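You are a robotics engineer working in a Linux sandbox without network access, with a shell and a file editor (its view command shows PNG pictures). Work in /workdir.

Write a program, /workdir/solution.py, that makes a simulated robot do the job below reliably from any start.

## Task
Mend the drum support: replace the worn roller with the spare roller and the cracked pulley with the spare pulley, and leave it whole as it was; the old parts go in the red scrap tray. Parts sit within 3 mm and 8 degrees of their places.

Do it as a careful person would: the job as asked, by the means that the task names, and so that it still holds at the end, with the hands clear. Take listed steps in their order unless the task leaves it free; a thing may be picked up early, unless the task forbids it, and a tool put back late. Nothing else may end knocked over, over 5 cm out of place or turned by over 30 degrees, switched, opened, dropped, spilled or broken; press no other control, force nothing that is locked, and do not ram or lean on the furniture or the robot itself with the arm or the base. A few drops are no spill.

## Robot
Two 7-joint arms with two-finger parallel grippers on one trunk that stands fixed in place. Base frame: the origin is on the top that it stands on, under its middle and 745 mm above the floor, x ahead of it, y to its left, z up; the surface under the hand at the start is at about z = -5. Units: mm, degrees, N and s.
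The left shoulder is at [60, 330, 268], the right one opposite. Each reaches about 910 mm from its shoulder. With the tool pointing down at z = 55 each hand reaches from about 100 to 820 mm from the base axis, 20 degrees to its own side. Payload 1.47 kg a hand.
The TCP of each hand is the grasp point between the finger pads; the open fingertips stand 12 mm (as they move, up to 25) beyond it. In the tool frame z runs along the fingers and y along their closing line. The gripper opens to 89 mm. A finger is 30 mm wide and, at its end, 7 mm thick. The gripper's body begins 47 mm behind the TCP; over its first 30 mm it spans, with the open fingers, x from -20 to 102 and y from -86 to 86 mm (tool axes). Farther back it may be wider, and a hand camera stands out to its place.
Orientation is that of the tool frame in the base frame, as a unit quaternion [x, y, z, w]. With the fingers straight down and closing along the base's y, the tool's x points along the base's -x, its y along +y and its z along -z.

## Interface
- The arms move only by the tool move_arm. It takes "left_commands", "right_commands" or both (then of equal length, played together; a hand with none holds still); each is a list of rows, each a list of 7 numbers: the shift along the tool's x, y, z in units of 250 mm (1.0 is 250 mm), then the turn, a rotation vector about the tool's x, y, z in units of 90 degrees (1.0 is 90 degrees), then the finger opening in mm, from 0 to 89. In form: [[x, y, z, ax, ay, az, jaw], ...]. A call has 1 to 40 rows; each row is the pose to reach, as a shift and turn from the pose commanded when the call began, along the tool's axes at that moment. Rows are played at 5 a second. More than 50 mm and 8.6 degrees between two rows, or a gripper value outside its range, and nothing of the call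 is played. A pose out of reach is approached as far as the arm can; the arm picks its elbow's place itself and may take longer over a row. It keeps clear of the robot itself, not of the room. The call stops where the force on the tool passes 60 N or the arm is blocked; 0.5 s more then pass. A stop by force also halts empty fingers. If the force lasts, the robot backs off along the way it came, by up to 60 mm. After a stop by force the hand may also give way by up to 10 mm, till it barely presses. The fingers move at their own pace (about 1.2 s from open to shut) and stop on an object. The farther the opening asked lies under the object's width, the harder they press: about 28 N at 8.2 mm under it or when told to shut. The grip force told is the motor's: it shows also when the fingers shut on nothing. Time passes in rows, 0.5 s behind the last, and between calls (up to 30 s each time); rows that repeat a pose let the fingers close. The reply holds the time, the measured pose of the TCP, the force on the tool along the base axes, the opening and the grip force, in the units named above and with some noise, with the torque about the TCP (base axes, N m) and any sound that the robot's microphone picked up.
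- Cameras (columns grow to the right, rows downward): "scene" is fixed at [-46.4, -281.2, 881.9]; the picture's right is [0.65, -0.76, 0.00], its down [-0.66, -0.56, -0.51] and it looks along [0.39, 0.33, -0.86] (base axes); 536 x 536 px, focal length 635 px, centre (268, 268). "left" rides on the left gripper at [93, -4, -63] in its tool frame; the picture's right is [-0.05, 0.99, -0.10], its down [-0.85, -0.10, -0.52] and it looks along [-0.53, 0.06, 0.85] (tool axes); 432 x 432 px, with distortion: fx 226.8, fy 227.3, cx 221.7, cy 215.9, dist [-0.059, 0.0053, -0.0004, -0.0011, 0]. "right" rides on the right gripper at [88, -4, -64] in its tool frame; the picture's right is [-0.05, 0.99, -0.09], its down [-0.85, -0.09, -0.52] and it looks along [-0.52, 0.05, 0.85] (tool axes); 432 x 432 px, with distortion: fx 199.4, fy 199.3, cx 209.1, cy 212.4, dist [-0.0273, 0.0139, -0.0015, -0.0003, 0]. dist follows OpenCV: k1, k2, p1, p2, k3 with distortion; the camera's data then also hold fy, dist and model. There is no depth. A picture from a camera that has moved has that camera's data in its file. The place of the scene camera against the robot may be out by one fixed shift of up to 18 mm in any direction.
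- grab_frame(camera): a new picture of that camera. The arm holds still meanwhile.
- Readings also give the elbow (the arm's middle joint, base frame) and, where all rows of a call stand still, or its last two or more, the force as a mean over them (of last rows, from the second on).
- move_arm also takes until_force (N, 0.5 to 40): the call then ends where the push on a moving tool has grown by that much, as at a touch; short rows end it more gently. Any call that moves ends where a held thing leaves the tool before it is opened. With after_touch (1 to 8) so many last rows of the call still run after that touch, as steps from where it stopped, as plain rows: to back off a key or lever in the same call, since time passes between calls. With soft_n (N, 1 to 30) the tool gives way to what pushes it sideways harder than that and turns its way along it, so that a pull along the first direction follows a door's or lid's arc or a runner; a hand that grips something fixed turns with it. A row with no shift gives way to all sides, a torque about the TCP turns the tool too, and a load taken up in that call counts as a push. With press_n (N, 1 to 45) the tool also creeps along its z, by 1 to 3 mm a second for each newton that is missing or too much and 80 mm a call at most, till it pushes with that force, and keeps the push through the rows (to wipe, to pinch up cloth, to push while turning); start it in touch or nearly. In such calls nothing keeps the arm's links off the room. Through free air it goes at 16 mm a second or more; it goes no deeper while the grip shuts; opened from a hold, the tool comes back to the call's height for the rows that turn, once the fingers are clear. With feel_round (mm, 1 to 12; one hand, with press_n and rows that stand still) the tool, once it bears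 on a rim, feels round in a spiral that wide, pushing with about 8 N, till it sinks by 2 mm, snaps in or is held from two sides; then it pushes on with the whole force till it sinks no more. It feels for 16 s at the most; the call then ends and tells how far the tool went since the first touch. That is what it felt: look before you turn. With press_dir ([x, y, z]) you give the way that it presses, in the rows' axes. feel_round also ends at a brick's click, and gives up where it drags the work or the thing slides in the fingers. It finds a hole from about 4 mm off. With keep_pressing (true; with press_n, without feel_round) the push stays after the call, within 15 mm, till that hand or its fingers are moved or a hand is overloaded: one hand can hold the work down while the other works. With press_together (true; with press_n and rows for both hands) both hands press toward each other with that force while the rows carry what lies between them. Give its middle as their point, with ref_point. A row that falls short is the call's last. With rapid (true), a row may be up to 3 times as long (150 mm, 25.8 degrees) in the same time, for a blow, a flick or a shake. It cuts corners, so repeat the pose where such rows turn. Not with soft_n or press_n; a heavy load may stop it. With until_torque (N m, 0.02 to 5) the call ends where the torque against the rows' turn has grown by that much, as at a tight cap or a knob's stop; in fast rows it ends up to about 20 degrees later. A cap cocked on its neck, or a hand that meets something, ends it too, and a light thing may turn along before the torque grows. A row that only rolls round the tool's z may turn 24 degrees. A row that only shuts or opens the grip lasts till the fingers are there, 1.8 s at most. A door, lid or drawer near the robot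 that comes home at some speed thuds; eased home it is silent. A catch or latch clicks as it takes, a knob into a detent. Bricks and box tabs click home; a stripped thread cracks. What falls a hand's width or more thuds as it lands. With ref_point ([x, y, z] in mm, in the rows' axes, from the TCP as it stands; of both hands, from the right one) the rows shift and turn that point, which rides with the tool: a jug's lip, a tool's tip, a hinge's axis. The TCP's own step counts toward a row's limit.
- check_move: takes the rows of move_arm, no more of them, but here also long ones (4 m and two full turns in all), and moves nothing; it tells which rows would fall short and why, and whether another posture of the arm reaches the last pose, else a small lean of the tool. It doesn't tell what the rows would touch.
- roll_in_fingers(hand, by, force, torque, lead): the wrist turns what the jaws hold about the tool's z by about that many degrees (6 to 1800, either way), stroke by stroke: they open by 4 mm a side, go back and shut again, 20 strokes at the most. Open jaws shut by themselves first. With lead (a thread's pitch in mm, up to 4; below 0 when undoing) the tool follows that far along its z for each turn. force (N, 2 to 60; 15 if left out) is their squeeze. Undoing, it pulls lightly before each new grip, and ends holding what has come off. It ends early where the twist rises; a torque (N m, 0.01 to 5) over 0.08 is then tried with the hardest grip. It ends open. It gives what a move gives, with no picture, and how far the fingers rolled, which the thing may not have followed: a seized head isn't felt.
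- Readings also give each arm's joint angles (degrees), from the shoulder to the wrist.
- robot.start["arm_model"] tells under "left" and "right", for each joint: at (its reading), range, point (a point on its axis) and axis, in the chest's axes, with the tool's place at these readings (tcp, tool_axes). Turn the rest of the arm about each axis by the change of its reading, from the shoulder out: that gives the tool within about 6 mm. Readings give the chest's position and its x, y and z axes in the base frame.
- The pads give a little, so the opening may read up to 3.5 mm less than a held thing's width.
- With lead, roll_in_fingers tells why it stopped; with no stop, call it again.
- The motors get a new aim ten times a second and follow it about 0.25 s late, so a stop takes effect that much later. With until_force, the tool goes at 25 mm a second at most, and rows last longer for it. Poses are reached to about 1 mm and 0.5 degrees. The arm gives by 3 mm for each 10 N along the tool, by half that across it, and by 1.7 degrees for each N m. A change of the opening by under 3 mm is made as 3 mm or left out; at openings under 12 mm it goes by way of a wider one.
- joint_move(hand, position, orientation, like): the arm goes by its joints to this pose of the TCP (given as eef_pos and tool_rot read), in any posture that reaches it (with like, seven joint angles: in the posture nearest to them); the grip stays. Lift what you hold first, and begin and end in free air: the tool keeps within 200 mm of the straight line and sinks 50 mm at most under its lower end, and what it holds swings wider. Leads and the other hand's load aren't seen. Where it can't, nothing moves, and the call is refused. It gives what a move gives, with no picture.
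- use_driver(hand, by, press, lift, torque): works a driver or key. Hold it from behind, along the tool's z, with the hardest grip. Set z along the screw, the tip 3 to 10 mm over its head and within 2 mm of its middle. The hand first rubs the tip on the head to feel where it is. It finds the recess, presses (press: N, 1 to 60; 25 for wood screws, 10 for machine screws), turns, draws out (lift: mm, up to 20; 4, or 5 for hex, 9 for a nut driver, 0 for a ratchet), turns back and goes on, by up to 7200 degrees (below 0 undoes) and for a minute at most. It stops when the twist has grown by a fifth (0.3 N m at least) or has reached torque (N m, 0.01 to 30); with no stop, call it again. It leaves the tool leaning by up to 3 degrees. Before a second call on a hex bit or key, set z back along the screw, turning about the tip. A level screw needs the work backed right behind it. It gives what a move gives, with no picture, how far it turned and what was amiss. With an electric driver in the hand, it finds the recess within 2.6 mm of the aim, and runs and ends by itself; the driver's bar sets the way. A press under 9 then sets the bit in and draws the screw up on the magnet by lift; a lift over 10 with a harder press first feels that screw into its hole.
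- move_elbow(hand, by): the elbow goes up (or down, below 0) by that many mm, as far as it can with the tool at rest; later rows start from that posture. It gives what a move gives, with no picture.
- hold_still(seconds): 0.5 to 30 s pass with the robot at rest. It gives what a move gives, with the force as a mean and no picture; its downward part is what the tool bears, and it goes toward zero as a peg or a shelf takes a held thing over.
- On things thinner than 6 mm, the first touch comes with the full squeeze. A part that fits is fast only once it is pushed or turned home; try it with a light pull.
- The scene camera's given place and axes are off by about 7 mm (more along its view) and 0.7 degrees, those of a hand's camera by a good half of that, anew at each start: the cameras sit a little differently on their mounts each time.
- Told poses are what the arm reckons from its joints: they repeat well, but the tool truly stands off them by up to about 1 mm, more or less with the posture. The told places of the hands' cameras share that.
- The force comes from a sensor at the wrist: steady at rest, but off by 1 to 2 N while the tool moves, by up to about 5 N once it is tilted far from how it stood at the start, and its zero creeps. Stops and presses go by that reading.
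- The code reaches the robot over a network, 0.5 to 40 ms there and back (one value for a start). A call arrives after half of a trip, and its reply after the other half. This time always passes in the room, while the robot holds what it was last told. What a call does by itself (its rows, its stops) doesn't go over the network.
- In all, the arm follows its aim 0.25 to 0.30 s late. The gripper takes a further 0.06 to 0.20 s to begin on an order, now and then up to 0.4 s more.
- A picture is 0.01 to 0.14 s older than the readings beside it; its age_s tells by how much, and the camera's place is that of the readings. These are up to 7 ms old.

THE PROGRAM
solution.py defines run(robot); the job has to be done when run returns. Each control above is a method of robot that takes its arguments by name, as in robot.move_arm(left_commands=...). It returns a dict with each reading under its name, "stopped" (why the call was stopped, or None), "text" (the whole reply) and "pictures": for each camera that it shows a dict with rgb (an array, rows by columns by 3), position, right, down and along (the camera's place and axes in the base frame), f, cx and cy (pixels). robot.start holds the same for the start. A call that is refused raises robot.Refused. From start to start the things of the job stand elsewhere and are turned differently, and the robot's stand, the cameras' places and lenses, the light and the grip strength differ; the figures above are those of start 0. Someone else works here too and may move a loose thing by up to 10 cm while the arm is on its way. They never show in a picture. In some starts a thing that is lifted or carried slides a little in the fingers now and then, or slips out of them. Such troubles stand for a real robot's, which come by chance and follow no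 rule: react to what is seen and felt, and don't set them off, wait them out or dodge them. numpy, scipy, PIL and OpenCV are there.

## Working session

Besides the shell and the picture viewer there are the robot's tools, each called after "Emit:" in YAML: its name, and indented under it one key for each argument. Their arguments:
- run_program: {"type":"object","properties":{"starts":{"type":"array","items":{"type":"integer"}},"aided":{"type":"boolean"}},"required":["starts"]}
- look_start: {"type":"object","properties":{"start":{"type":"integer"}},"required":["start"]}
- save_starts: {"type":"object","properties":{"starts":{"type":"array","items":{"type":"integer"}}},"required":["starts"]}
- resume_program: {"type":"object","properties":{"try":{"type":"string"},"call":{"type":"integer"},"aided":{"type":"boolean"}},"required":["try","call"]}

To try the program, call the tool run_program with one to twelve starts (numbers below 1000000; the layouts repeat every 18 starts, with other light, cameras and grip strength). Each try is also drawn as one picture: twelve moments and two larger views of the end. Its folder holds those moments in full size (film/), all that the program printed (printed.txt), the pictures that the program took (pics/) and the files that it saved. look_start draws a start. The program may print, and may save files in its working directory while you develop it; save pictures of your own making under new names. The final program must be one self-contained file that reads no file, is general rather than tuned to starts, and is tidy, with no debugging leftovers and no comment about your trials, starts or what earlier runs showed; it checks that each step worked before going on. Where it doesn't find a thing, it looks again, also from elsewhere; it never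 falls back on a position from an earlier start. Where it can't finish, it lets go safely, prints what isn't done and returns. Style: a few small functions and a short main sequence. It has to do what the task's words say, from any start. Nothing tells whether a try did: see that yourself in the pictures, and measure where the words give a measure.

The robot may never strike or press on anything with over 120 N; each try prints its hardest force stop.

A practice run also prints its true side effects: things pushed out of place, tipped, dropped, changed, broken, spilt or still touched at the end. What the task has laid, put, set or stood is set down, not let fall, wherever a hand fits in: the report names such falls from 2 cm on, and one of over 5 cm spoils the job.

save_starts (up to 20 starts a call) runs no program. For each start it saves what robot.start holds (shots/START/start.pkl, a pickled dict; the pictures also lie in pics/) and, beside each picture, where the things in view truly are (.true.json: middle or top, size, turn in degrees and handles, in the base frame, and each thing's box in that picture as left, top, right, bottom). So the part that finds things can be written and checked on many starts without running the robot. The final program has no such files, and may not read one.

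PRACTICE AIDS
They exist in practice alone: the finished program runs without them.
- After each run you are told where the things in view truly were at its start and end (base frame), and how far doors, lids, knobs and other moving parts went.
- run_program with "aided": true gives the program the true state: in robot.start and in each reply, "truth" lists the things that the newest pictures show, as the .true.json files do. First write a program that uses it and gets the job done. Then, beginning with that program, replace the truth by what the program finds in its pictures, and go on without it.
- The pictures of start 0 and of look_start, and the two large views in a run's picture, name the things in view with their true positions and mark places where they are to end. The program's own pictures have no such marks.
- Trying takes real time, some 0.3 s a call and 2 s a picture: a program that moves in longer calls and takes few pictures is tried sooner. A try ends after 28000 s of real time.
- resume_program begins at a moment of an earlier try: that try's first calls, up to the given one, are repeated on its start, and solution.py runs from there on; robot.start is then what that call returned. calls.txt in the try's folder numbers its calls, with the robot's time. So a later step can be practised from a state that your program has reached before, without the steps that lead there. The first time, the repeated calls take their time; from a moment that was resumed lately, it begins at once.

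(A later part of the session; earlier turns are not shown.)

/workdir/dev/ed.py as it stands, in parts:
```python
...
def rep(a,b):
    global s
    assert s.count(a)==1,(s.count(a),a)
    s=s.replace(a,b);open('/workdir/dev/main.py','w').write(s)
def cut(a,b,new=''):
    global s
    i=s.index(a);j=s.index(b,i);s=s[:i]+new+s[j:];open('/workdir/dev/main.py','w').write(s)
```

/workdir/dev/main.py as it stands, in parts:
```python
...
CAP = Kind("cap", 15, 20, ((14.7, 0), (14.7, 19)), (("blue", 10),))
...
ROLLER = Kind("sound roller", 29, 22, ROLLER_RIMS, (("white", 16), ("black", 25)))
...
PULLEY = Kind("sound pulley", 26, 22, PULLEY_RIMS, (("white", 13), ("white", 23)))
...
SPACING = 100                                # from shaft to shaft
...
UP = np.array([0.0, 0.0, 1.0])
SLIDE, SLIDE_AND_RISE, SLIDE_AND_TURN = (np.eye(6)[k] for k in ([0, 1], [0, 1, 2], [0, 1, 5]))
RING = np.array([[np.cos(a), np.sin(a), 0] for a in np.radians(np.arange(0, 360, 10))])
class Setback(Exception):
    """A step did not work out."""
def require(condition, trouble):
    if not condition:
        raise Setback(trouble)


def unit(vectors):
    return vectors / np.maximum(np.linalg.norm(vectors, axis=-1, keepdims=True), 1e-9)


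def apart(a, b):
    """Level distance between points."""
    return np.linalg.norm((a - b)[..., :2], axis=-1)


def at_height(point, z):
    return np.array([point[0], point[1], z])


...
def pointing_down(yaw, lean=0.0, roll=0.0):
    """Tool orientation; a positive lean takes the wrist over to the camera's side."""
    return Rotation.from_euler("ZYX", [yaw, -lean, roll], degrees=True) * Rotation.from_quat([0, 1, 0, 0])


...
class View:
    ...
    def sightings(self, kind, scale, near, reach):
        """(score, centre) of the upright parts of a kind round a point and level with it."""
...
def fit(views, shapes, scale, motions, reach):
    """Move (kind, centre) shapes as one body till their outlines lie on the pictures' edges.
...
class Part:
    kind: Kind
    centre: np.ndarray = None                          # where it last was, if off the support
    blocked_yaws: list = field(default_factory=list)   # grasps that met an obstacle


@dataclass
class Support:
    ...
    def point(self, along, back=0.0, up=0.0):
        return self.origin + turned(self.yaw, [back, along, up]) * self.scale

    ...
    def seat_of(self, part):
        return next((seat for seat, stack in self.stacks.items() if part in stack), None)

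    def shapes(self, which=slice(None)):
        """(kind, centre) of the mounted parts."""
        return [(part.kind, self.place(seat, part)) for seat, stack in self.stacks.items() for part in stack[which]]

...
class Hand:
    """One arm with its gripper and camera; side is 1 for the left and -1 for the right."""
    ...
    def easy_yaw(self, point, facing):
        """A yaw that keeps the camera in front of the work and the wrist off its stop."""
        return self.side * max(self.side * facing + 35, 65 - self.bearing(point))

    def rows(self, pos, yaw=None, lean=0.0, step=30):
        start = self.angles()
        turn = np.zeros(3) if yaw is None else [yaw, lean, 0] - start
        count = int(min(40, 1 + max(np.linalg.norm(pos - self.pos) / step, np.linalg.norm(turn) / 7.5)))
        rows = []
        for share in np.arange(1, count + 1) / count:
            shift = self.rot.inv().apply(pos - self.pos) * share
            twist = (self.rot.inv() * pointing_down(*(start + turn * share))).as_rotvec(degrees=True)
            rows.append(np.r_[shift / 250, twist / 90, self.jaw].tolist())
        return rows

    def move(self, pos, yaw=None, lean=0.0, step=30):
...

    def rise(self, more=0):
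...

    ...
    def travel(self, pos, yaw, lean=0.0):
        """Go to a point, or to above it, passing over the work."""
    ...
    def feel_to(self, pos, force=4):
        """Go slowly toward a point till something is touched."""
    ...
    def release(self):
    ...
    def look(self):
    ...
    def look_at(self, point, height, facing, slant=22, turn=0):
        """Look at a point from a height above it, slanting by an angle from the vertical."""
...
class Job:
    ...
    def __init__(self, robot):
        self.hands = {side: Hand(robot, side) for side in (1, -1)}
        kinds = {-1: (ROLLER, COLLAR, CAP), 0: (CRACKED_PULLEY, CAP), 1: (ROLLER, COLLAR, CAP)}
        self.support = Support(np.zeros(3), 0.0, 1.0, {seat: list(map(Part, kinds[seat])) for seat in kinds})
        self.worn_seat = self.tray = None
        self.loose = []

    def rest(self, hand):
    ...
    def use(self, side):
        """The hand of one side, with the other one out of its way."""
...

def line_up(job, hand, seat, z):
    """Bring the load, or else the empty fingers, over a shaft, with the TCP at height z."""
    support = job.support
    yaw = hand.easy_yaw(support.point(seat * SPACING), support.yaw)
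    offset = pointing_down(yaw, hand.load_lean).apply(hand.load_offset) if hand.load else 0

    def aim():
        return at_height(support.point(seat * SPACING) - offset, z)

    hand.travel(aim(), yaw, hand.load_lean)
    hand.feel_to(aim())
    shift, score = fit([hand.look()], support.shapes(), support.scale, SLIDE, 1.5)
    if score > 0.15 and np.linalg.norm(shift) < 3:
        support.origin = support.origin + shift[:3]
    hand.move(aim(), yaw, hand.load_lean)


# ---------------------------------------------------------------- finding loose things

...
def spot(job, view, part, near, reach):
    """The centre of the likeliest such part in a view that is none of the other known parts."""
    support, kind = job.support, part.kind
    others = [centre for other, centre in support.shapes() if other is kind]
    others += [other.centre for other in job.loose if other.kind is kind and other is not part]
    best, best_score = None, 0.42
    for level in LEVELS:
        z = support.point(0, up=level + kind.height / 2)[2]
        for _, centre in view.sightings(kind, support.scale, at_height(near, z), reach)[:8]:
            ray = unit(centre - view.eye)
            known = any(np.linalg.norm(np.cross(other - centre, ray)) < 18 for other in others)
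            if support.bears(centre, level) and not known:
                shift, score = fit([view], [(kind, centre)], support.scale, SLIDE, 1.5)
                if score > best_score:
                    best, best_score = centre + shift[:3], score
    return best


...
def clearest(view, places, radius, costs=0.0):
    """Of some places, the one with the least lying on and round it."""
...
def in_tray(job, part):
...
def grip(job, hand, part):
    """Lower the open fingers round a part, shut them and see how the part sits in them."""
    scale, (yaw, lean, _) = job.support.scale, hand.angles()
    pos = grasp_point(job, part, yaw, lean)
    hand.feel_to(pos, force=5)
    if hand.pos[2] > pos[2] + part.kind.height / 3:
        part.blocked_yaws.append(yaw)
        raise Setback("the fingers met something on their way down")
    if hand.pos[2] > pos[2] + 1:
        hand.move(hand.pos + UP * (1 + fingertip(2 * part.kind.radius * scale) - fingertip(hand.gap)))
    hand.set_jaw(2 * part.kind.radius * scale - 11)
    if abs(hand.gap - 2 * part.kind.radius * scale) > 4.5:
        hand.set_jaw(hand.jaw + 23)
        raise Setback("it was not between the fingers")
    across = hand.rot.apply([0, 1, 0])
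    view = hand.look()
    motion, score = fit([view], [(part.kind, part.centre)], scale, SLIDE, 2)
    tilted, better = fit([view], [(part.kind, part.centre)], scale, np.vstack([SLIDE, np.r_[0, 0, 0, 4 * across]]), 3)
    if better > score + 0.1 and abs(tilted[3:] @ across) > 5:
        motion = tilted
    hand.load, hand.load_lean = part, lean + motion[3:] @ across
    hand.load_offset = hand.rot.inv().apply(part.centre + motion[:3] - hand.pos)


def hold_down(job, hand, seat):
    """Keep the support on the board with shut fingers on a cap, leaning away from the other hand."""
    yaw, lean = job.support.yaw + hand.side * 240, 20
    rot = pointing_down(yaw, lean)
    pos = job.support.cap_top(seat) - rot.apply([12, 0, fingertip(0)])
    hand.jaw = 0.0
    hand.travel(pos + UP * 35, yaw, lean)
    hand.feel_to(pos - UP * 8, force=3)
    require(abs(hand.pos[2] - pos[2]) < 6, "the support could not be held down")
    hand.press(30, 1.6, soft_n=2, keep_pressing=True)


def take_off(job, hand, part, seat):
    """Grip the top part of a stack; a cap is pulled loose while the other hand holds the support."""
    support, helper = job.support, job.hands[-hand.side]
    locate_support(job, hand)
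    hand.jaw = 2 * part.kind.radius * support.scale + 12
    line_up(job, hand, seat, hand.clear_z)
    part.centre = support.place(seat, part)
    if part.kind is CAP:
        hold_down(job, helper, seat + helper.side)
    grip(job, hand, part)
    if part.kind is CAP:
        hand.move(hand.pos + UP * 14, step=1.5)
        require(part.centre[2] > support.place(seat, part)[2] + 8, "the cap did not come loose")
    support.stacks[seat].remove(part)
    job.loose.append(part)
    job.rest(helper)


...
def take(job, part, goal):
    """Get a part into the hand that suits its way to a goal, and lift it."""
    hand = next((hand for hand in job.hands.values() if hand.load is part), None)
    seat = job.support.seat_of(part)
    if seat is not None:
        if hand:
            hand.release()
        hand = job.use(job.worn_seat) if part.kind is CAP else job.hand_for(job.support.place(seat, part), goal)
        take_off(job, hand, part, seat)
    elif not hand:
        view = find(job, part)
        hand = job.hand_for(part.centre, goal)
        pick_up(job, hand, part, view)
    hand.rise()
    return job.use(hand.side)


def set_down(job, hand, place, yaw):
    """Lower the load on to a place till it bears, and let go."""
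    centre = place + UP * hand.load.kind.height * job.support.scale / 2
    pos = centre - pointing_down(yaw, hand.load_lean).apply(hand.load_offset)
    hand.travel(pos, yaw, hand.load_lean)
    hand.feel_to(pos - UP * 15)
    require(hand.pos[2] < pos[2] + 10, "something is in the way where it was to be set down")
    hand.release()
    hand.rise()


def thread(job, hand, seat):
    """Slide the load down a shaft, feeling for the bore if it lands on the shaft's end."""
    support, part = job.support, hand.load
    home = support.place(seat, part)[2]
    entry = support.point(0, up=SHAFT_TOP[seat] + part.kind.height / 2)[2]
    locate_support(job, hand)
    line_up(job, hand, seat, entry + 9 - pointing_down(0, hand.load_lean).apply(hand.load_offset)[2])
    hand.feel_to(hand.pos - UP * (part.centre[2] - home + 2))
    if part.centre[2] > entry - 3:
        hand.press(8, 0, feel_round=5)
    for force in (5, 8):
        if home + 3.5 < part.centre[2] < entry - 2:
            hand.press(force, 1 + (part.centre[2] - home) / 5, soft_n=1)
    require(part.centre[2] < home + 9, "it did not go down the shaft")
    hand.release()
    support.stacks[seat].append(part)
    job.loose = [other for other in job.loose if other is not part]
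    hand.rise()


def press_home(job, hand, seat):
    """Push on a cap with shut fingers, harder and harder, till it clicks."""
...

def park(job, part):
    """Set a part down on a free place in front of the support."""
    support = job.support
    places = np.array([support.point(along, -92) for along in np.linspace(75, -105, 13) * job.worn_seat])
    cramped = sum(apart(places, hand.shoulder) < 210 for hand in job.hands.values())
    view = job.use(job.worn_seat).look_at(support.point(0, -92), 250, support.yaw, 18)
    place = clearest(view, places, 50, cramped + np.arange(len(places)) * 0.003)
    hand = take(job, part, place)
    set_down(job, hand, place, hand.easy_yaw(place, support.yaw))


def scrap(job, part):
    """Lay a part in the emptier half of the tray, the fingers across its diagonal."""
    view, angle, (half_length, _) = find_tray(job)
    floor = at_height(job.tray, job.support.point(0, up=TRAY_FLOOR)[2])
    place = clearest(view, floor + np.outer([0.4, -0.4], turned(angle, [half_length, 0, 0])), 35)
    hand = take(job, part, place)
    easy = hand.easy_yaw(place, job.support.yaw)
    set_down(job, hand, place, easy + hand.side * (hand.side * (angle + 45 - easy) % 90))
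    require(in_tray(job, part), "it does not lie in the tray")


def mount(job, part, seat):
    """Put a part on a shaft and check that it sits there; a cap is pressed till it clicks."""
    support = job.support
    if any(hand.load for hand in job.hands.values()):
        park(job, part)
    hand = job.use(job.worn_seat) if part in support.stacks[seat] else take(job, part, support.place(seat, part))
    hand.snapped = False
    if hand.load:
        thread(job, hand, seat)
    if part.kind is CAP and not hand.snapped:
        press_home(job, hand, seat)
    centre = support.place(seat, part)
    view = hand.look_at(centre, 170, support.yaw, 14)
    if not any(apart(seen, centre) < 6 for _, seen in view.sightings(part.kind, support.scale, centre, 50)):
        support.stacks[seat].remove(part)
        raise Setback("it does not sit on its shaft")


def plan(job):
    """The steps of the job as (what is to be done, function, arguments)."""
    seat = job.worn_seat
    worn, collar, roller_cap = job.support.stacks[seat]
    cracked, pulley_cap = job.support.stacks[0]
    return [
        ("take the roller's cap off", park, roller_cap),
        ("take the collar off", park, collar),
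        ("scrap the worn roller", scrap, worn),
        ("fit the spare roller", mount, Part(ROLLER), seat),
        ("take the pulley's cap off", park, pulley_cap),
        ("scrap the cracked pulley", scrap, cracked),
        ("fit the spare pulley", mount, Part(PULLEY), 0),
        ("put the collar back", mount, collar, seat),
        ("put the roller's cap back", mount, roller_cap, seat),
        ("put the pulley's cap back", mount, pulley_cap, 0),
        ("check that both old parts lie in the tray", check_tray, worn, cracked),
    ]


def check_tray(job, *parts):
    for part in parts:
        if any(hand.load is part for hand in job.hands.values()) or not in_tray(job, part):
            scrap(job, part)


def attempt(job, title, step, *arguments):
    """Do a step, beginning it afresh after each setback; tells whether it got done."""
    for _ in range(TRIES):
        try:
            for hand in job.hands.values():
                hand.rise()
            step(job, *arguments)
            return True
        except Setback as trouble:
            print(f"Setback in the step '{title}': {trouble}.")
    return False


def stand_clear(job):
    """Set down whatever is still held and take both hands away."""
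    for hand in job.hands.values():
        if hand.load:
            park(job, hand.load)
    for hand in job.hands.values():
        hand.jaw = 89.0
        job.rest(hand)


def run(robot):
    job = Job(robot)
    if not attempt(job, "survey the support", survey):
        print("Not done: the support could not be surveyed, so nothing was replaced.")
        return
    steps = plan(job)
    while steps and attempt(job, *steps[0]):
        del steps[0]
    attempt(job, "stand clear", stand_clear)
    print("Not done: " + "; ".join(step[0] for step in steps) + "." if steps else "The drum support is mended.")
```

```bash
cd /workdir && cat dev/ed.py && cp dev/main.py dev/main_016.py && cat > tmp/e.py <<'E'
import sys; sys.path[:0]=['dev']
from ed import *
rep('''SLIDE, SLIDE_AND_RISE, SLIDE_AND_TURN = (np.eye(6)[k] for k in ([0, 1], [0, 1, 2], [0, 1, 5]))''',
    '''SLIDE, SINK, SLIDE_AND_TURN = (np.eye(6)[k] for k in ([0, 1], [2], [0, 1, 5]))''')
rep('''    centre: np.ndarray = None                          # where it last was, if off the support
    blocked_yaws: list = field(default_factory=list)   # grasps that met an obstacle
''','''    centre: np.ndarray = None                          # where it last was, if off the support
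    blocked_yaws: list = field(default_factory=list)   # grasps that met an obstacle
    tried_places: list = field(default_factory=list)   # where it was to be parked before
''')
rep('''        self.hands = {side: Hand(robot, side) for side in (1, -1)}
''','''        self.robot = robot
        self.hands = {side: Hand(robot, side) for side in (1, -1)}
''')
rep('''        self.worn_seat = self.tray = None
        self.loose = []
''','''        self.spares = [Part(ROLLER), Part(PULLEY)]
        self.parts = sum(self.support.stacks.values(), self.spares)
        self.worn_seat = self.tray = None

    def lying_about(self, but):
        """The parts other than one that are known to be off the support."""
        return [part for part in self.parts
                if part is not but and part.centre is not None and self.support.seat_of(part) is None]

    def holder(self, part):
        return next((hand for hand in self.hands.values() if hand.load is part), None)
''')
rep('''    others += [other.centre for other in job.loose if other.kind is kind and other is not part]
''','''    others += [other.centre for other in job.lying_about(but=part) if other.kind is kind]
''')
cut('def line_up(','# ---------------------------------------------------------------- finding loose things','''def see_load(job, hand, view, likely):
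    """See how the load sits in the fingers; other motions than the likely ones must fit clearly better."""
    part, scale, across = hand.load, job.support.scale, hand.rot.apply([0, 1, 0])
    motion, score = fit([view], [(part.kind, part.centre)], scale, likely, 2)
    part.centre = part.centre + motion[:3]
    ray = unit(part.centre - view.eye)
    shifts = np.c_[[2 * ray, np.cross(ray, across) / 3, across / 4], np.zeros((3, 3))]
    motion, better = fit([view], [(part.kind, part.centre)], scale, np.vstack([shifts, np.r_[0, 0, 0, 3 * across]]), 4)
    if better > score + 0.13:
        part.centre = part.centre + motion[:3]
        hand.load_lean += motion[3:] @ across if abs(motion[3:] @ across) > 4 else 0
    hand.load_offset = hand.rot.inv().apply(part.centre - hand.pos)


def line_up(job, hand, seat, z):
    """Bring the load, or else the empty fingers, to height z over a shaft."""
    support = job.support
    yaw = hand.easy_yaw(support.point(seat * SPACING), support.yaw)

    def aim():
        return hand.to_bring(at_height(support.point(seat * SPACING), z), yaw)

    hand.travel(aim(), yaw, hand.load_lean)
    hand.feel_to(aim())
    view = hand.look()
    shift, score = fit([view], support.shapes(), support.scale, SLIDE, 1.5)
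    if score > 0.15 and np.linalg.norm(shift) < 3:
        support.origin = support.origin + shift[:3]
    if hand.load:
        see_load(job, hand, view, 7 * SINK)
    hand.move(aim(), yaw, hand.load_lean)


''')
rep('''    def rows(self, pos, yaw=None''','''    def to_bring(self, centre, yaw):
        """Where the TCP goes for the load, if there is one, to be upright with its centre there."""
        return centre - pointing_down(yaw, self.load_lean).apply(self.load_offset) if self.load else centre

    def rows(self, pos, yaw=None''')
cut('''    across = hand.rot.apply([0, 1, 0])
    view = hand.look()''','def hold_down(','''    hand.load, hand.load_lean = part, lean
    see_load(job, hand, hand.look(), SLIDE)


''')
rep('''    support.stacks[seat].remove(part)
    job.loose.append(part)
''','''    support.stacks[seat].remove(part)
''')
rep('''    hand = next((hand for hand in job.hands.values() if hand.load is part), None)
    seat = job.support.seat_of(part)
''','''    hand, seat = job.holder(part), job.support.seat_of(part)
''')
cut('def set_down(','def thread(','''def set_down(job, hand, place, yaw):
    """Lower the load on to a place till it bears, and let go."""
    part = hand.load
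    centre = place + UP * part.kind.height * job.support.scale / 2
    hand.travel(hand.to_bring(centre, yaw), yaw, hand.load_lean)
    hand.feel_to(hand.to_bring(centre - UP * 15, yaw))
    if part.centre[2] > centre[2] + 4:
        see_load(job, hand, hand.look(), 7 * SINK)
    require(part.centre[2] < centre[2] + 8, "something is in the way where it was to be set down")
    hand.release()
    hand.rise()


''')
rep('''    line_up(job, hand, seat, entry + 9 - pointing_down(0, hand.load_lean).apply(hand.load_offset)[2])
''','''    line_up(job, hand, seat, entry + 9)
''')
rep('''    job.loose = [other for other in job.loose if other is not part]
''','')
cut('def park(','def scrap(','''def park(job, part):
    """Set a part down on a free place in front of the support."""
    support, radius = job.support, part.kind.radius
    places = np.array([support.point(along, -92) for along in np.r_[75:-200:-15, 90:170:15] * job.worn_seat])
    keep_off = [(hand.shoulder, 210) for hand in job.hands.values()] + [(place, 50) for place in part.tried_places]
    keep_off += [(other.centre, other.kind.radius + radius + 25) for other in job.lying_about(but=part)]
    costs = sum(np.maximum(room - apart(places, point), 0) / 50 for point, room in keep_off)
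    view = (job.holder(part) or job.use(job.worn_seat)).look_at(support.point(0, -92), 250, support.yaw, 18)
    place = clearest(view, places, radius + 17, costs + np.arange(len(places)) * 0.003)
    hand = take(job, part, place)
    part.tried_places.append(place)
    set_down(job, hand, place, hand.easy_yaw(place, support.yaw))


''')
cut('def mount(','def plan(','''def mount(job, part, seat):
    """Put a part on a shaft and check that it sits there; a cap is pressed till it clicks."""
    support = job.support
    if job.holder(part):
        park(job, part)
    hand = job.use(job.worn_seat) if part in support.stacks[seat] else take(job, part, support.place(seat, part))
    hand.snapped = False
    if hand.load:
        thread(job, hand, seat)
    if not hand.snapped:
        centre = support.place(seat, part)
        view = hand.look_at(centre, 170, support.yaw, 14)
        if not any(apart(seen, centre) < 6 for _, seen in view.sightings(part.kind, support.scale, centre, 50)):
            support.stacks[seat].remove(part)
            raise Setback("it does not sit on its shaft")
        if part.kind is CAP:
            press_home(job, hand, seat)


''')
rep('''        if any(hand.load is part for hand in job.hands.values()) or not in_tray(job, part):''','''        if job.holder(part) or not in_tray(job, part):''')
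rep('''        except Setback as trouble:''','''        except (Setback, job.robot.Refused) as trouble:''')
cut('def stand_clear(','def run(','''def stand_clear(job):
    """Set down whatever is still held, if need be right where it is, and take both hands away."""
    for hand in job.hands.values():
        if hand.load:
            attempt(job, "set down what is held", park, hand.load)
        if hand.load:
            hand.feel_to(at_height(hand.pos, job.support.origin[2]))
            hand.release()
    for hand in job.hands.values():
        job.rest(hand)


''')
E
python3 tmp/e.py && python3 -c "
import sys;sys.path[:0]=['dev'];import main" && grep -n "loose\b\|SLIDE_AND_RISE" dev/main.py
```

```text
s=open('/workdir/dev/main.py').read()
def rep(a,b):
    global s
    assert s.count(a)==1,(s.count(a),a)
    s=s.replace(a,b);open('/workdir/dev/main.py','w').write(s)
def cut(a,b,new=''):
    global s
    i=s.index(a);j=s.index(b,i);s=s[:i]+new+s[j:];open('/workdir/dev/main.py','w').write(s)
513:    """See where the support stands now: it is loose on its board."""
561:# ---------------------------------------------------------------- finding loose things
594:    """Find a loose part; returns a view from above it."""
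703:    """Grip the top part of a stack; a cap is pulled loose while the other hand holds the support."""
714:        require(part.centre[2] > support.place(seat, part)[2] + 8, "the cap did not come loose")
720:    """Grip a loose part, after a second look from over it has given its height."""
```

```bash
cd /workdir && for s in 24 23; do python3 dev/tr.py 016_start$s 1 400 press_home | grep -v travel; python3 dev/tr.py 016_start$s 1 400 take_off | grep "take_off>move\|hold_down>press\|pop"; done; grep -h -i "cap\|went" runs/016_start24/*.txt | head -20; ls runs/016_start24
```

```text
291 press_home>set_jaw l [374.3  35.3 122.4] F [ 0.   0.  -0.6] g 0.0  
292 press_home>feel_to l [374.7  35.4 108.1] F [ 0.  -0.3 -0.1] g 0.0 {'until_force': 3} 
293 press_home>press l [375.3  34.6 107.6] F [-1.   1.5 14.9] g 0.0 {'press_n': 14} 
294 press_home>press l [375.   34.9 107.3] F [-0.8  0.8 26.5] g 0.0 {'press_n': 26} 
295 press_home>press l [374.5  35.4 106.2] F [-0.3  2.  38.2] g 0.0 {'press_n': 38} ['heard: snap']
296 rise>move l [371.9  38.  106.8] F [ 5.3 -5.  10.3] g 0.0  
323 press_home>set_jaw l [362.1 -63.6 122.1] F [ 0.3 -0.2 -0.5] g 0.0  
324 press_home>feel_to l [362.5 -62.9  97.2] F [ 0.3  0.  -0.1] g 0.0 {'until_force': 3} 
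325 press_home>press l [362.7 -63.3  96.7] F [-1.3  2.  14.3] g 0.0 {'press_n': 14} 
326 press_home>press l [362.7 -62.9  96.5] F [-1.3  1.5 26.1] g 0.0 {'press_n': 26} 
327 press_home>press l [362.2 -62.5  96.1] F [ 0.   0.6 36.7] g 0.0 {'press_n': 38} 
328 press_home>press l [361.6 -62.6  95.4] F [ 0.7  0.4 44.1] g 0.0 {'press_n': 45} ['heard: snap']
329 rise>move l [355.4 -54.1  96. ] F [ 2.6 -3.   4.3] g 0.0  
67 hold_down>press r [362.4 -60.9  98.5] F [-2.9  0.3 31.4] g 0.0 {'press_n': 30} 
71 take_off>move l [375.3  35.4 102.7] F [ 0.  -0.1  0. ] g 29.5  ['heard: pop']
172 hold_down>press r [ 349.5 -160.   109.5] F [-0.5  0.4 30. ] g 0.0 {'press_n': 30} 
176 take_off>move l [361.8 -63.3  91.9] F [ 0.2  0.2 -0.3] g 29.5  ['heard: pop']
304 press_home>set_jaw l [313.7 212.1 109. ] F [ 0.2 -0.2  0.3] g 0.0  
305 press_home>feel_to l [313.6 211.8  94.5] F [ 0.2 -0.6  0.8] g 0.0 {'until_force': 3} 
306 press_home>press l [314.1 212.1  94.1] F [-2.  -0.3 15. ] g 0.0 {'press_n': 14} 
307 press_home>press l [314.  212.   93.8] F [-0.7  1.4 26.3] g 0.0 {'press_n': 26} 
308 press_home>press l [313.2 212.4  92.7] F [-1.2 -1.5 35.3] g 0.0 {'press_n': 38} ['heard: snap']
309 rise>move l [306.4 215.   93.4] F [ 2.2 -2.1  4.5] g 0.0  
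336 press_home>set_jaw l [341.4 124.5 110. ] F [ 0.1 -0.4  0.4] g 0.0  
337 press_home>feel_to l [341.1 124.2  84.2] F [ 0.  -0.4  1.4] g 0.0 {'until_force': 3} 
338 press_home>press l [341.4 124.2  83.7] F [-0.9  0.7 14.8] g 0.0 {'press_n': 14} 
339 press_home>press l [340.9 124.5  82.7] F [-1.7 -0.5 24. ] g 0.0 {'press_n': 26} ['heard: snap']
340 rise>move l [336.3 128.1  96.9] F [ 0.2 -0.5  0.3] g 0.0  
69 hold_down>press r [338.8 126.   87.4] F [-3.2 -1.1 30.1] g 0.0 {'press_n': 30} 
73 take_off>move l [313.2 211.7  90.9] F [ 0.1  0.  -0.4] g 27.6  ['heard: pop']
173 hold_down>press r [366.5  37.8  97.7] F [-2.9 -1.1 29.3] g 0.0 {'press_n': 30} 
177 take_off>move l [341.6 124.7  81.3] F [ 0.2 -0.2 -0.1] g 27.6  ['heard: pop']
calls.txt
film
film.png
pics
printed.txt
solution.py
trace.pkl
```

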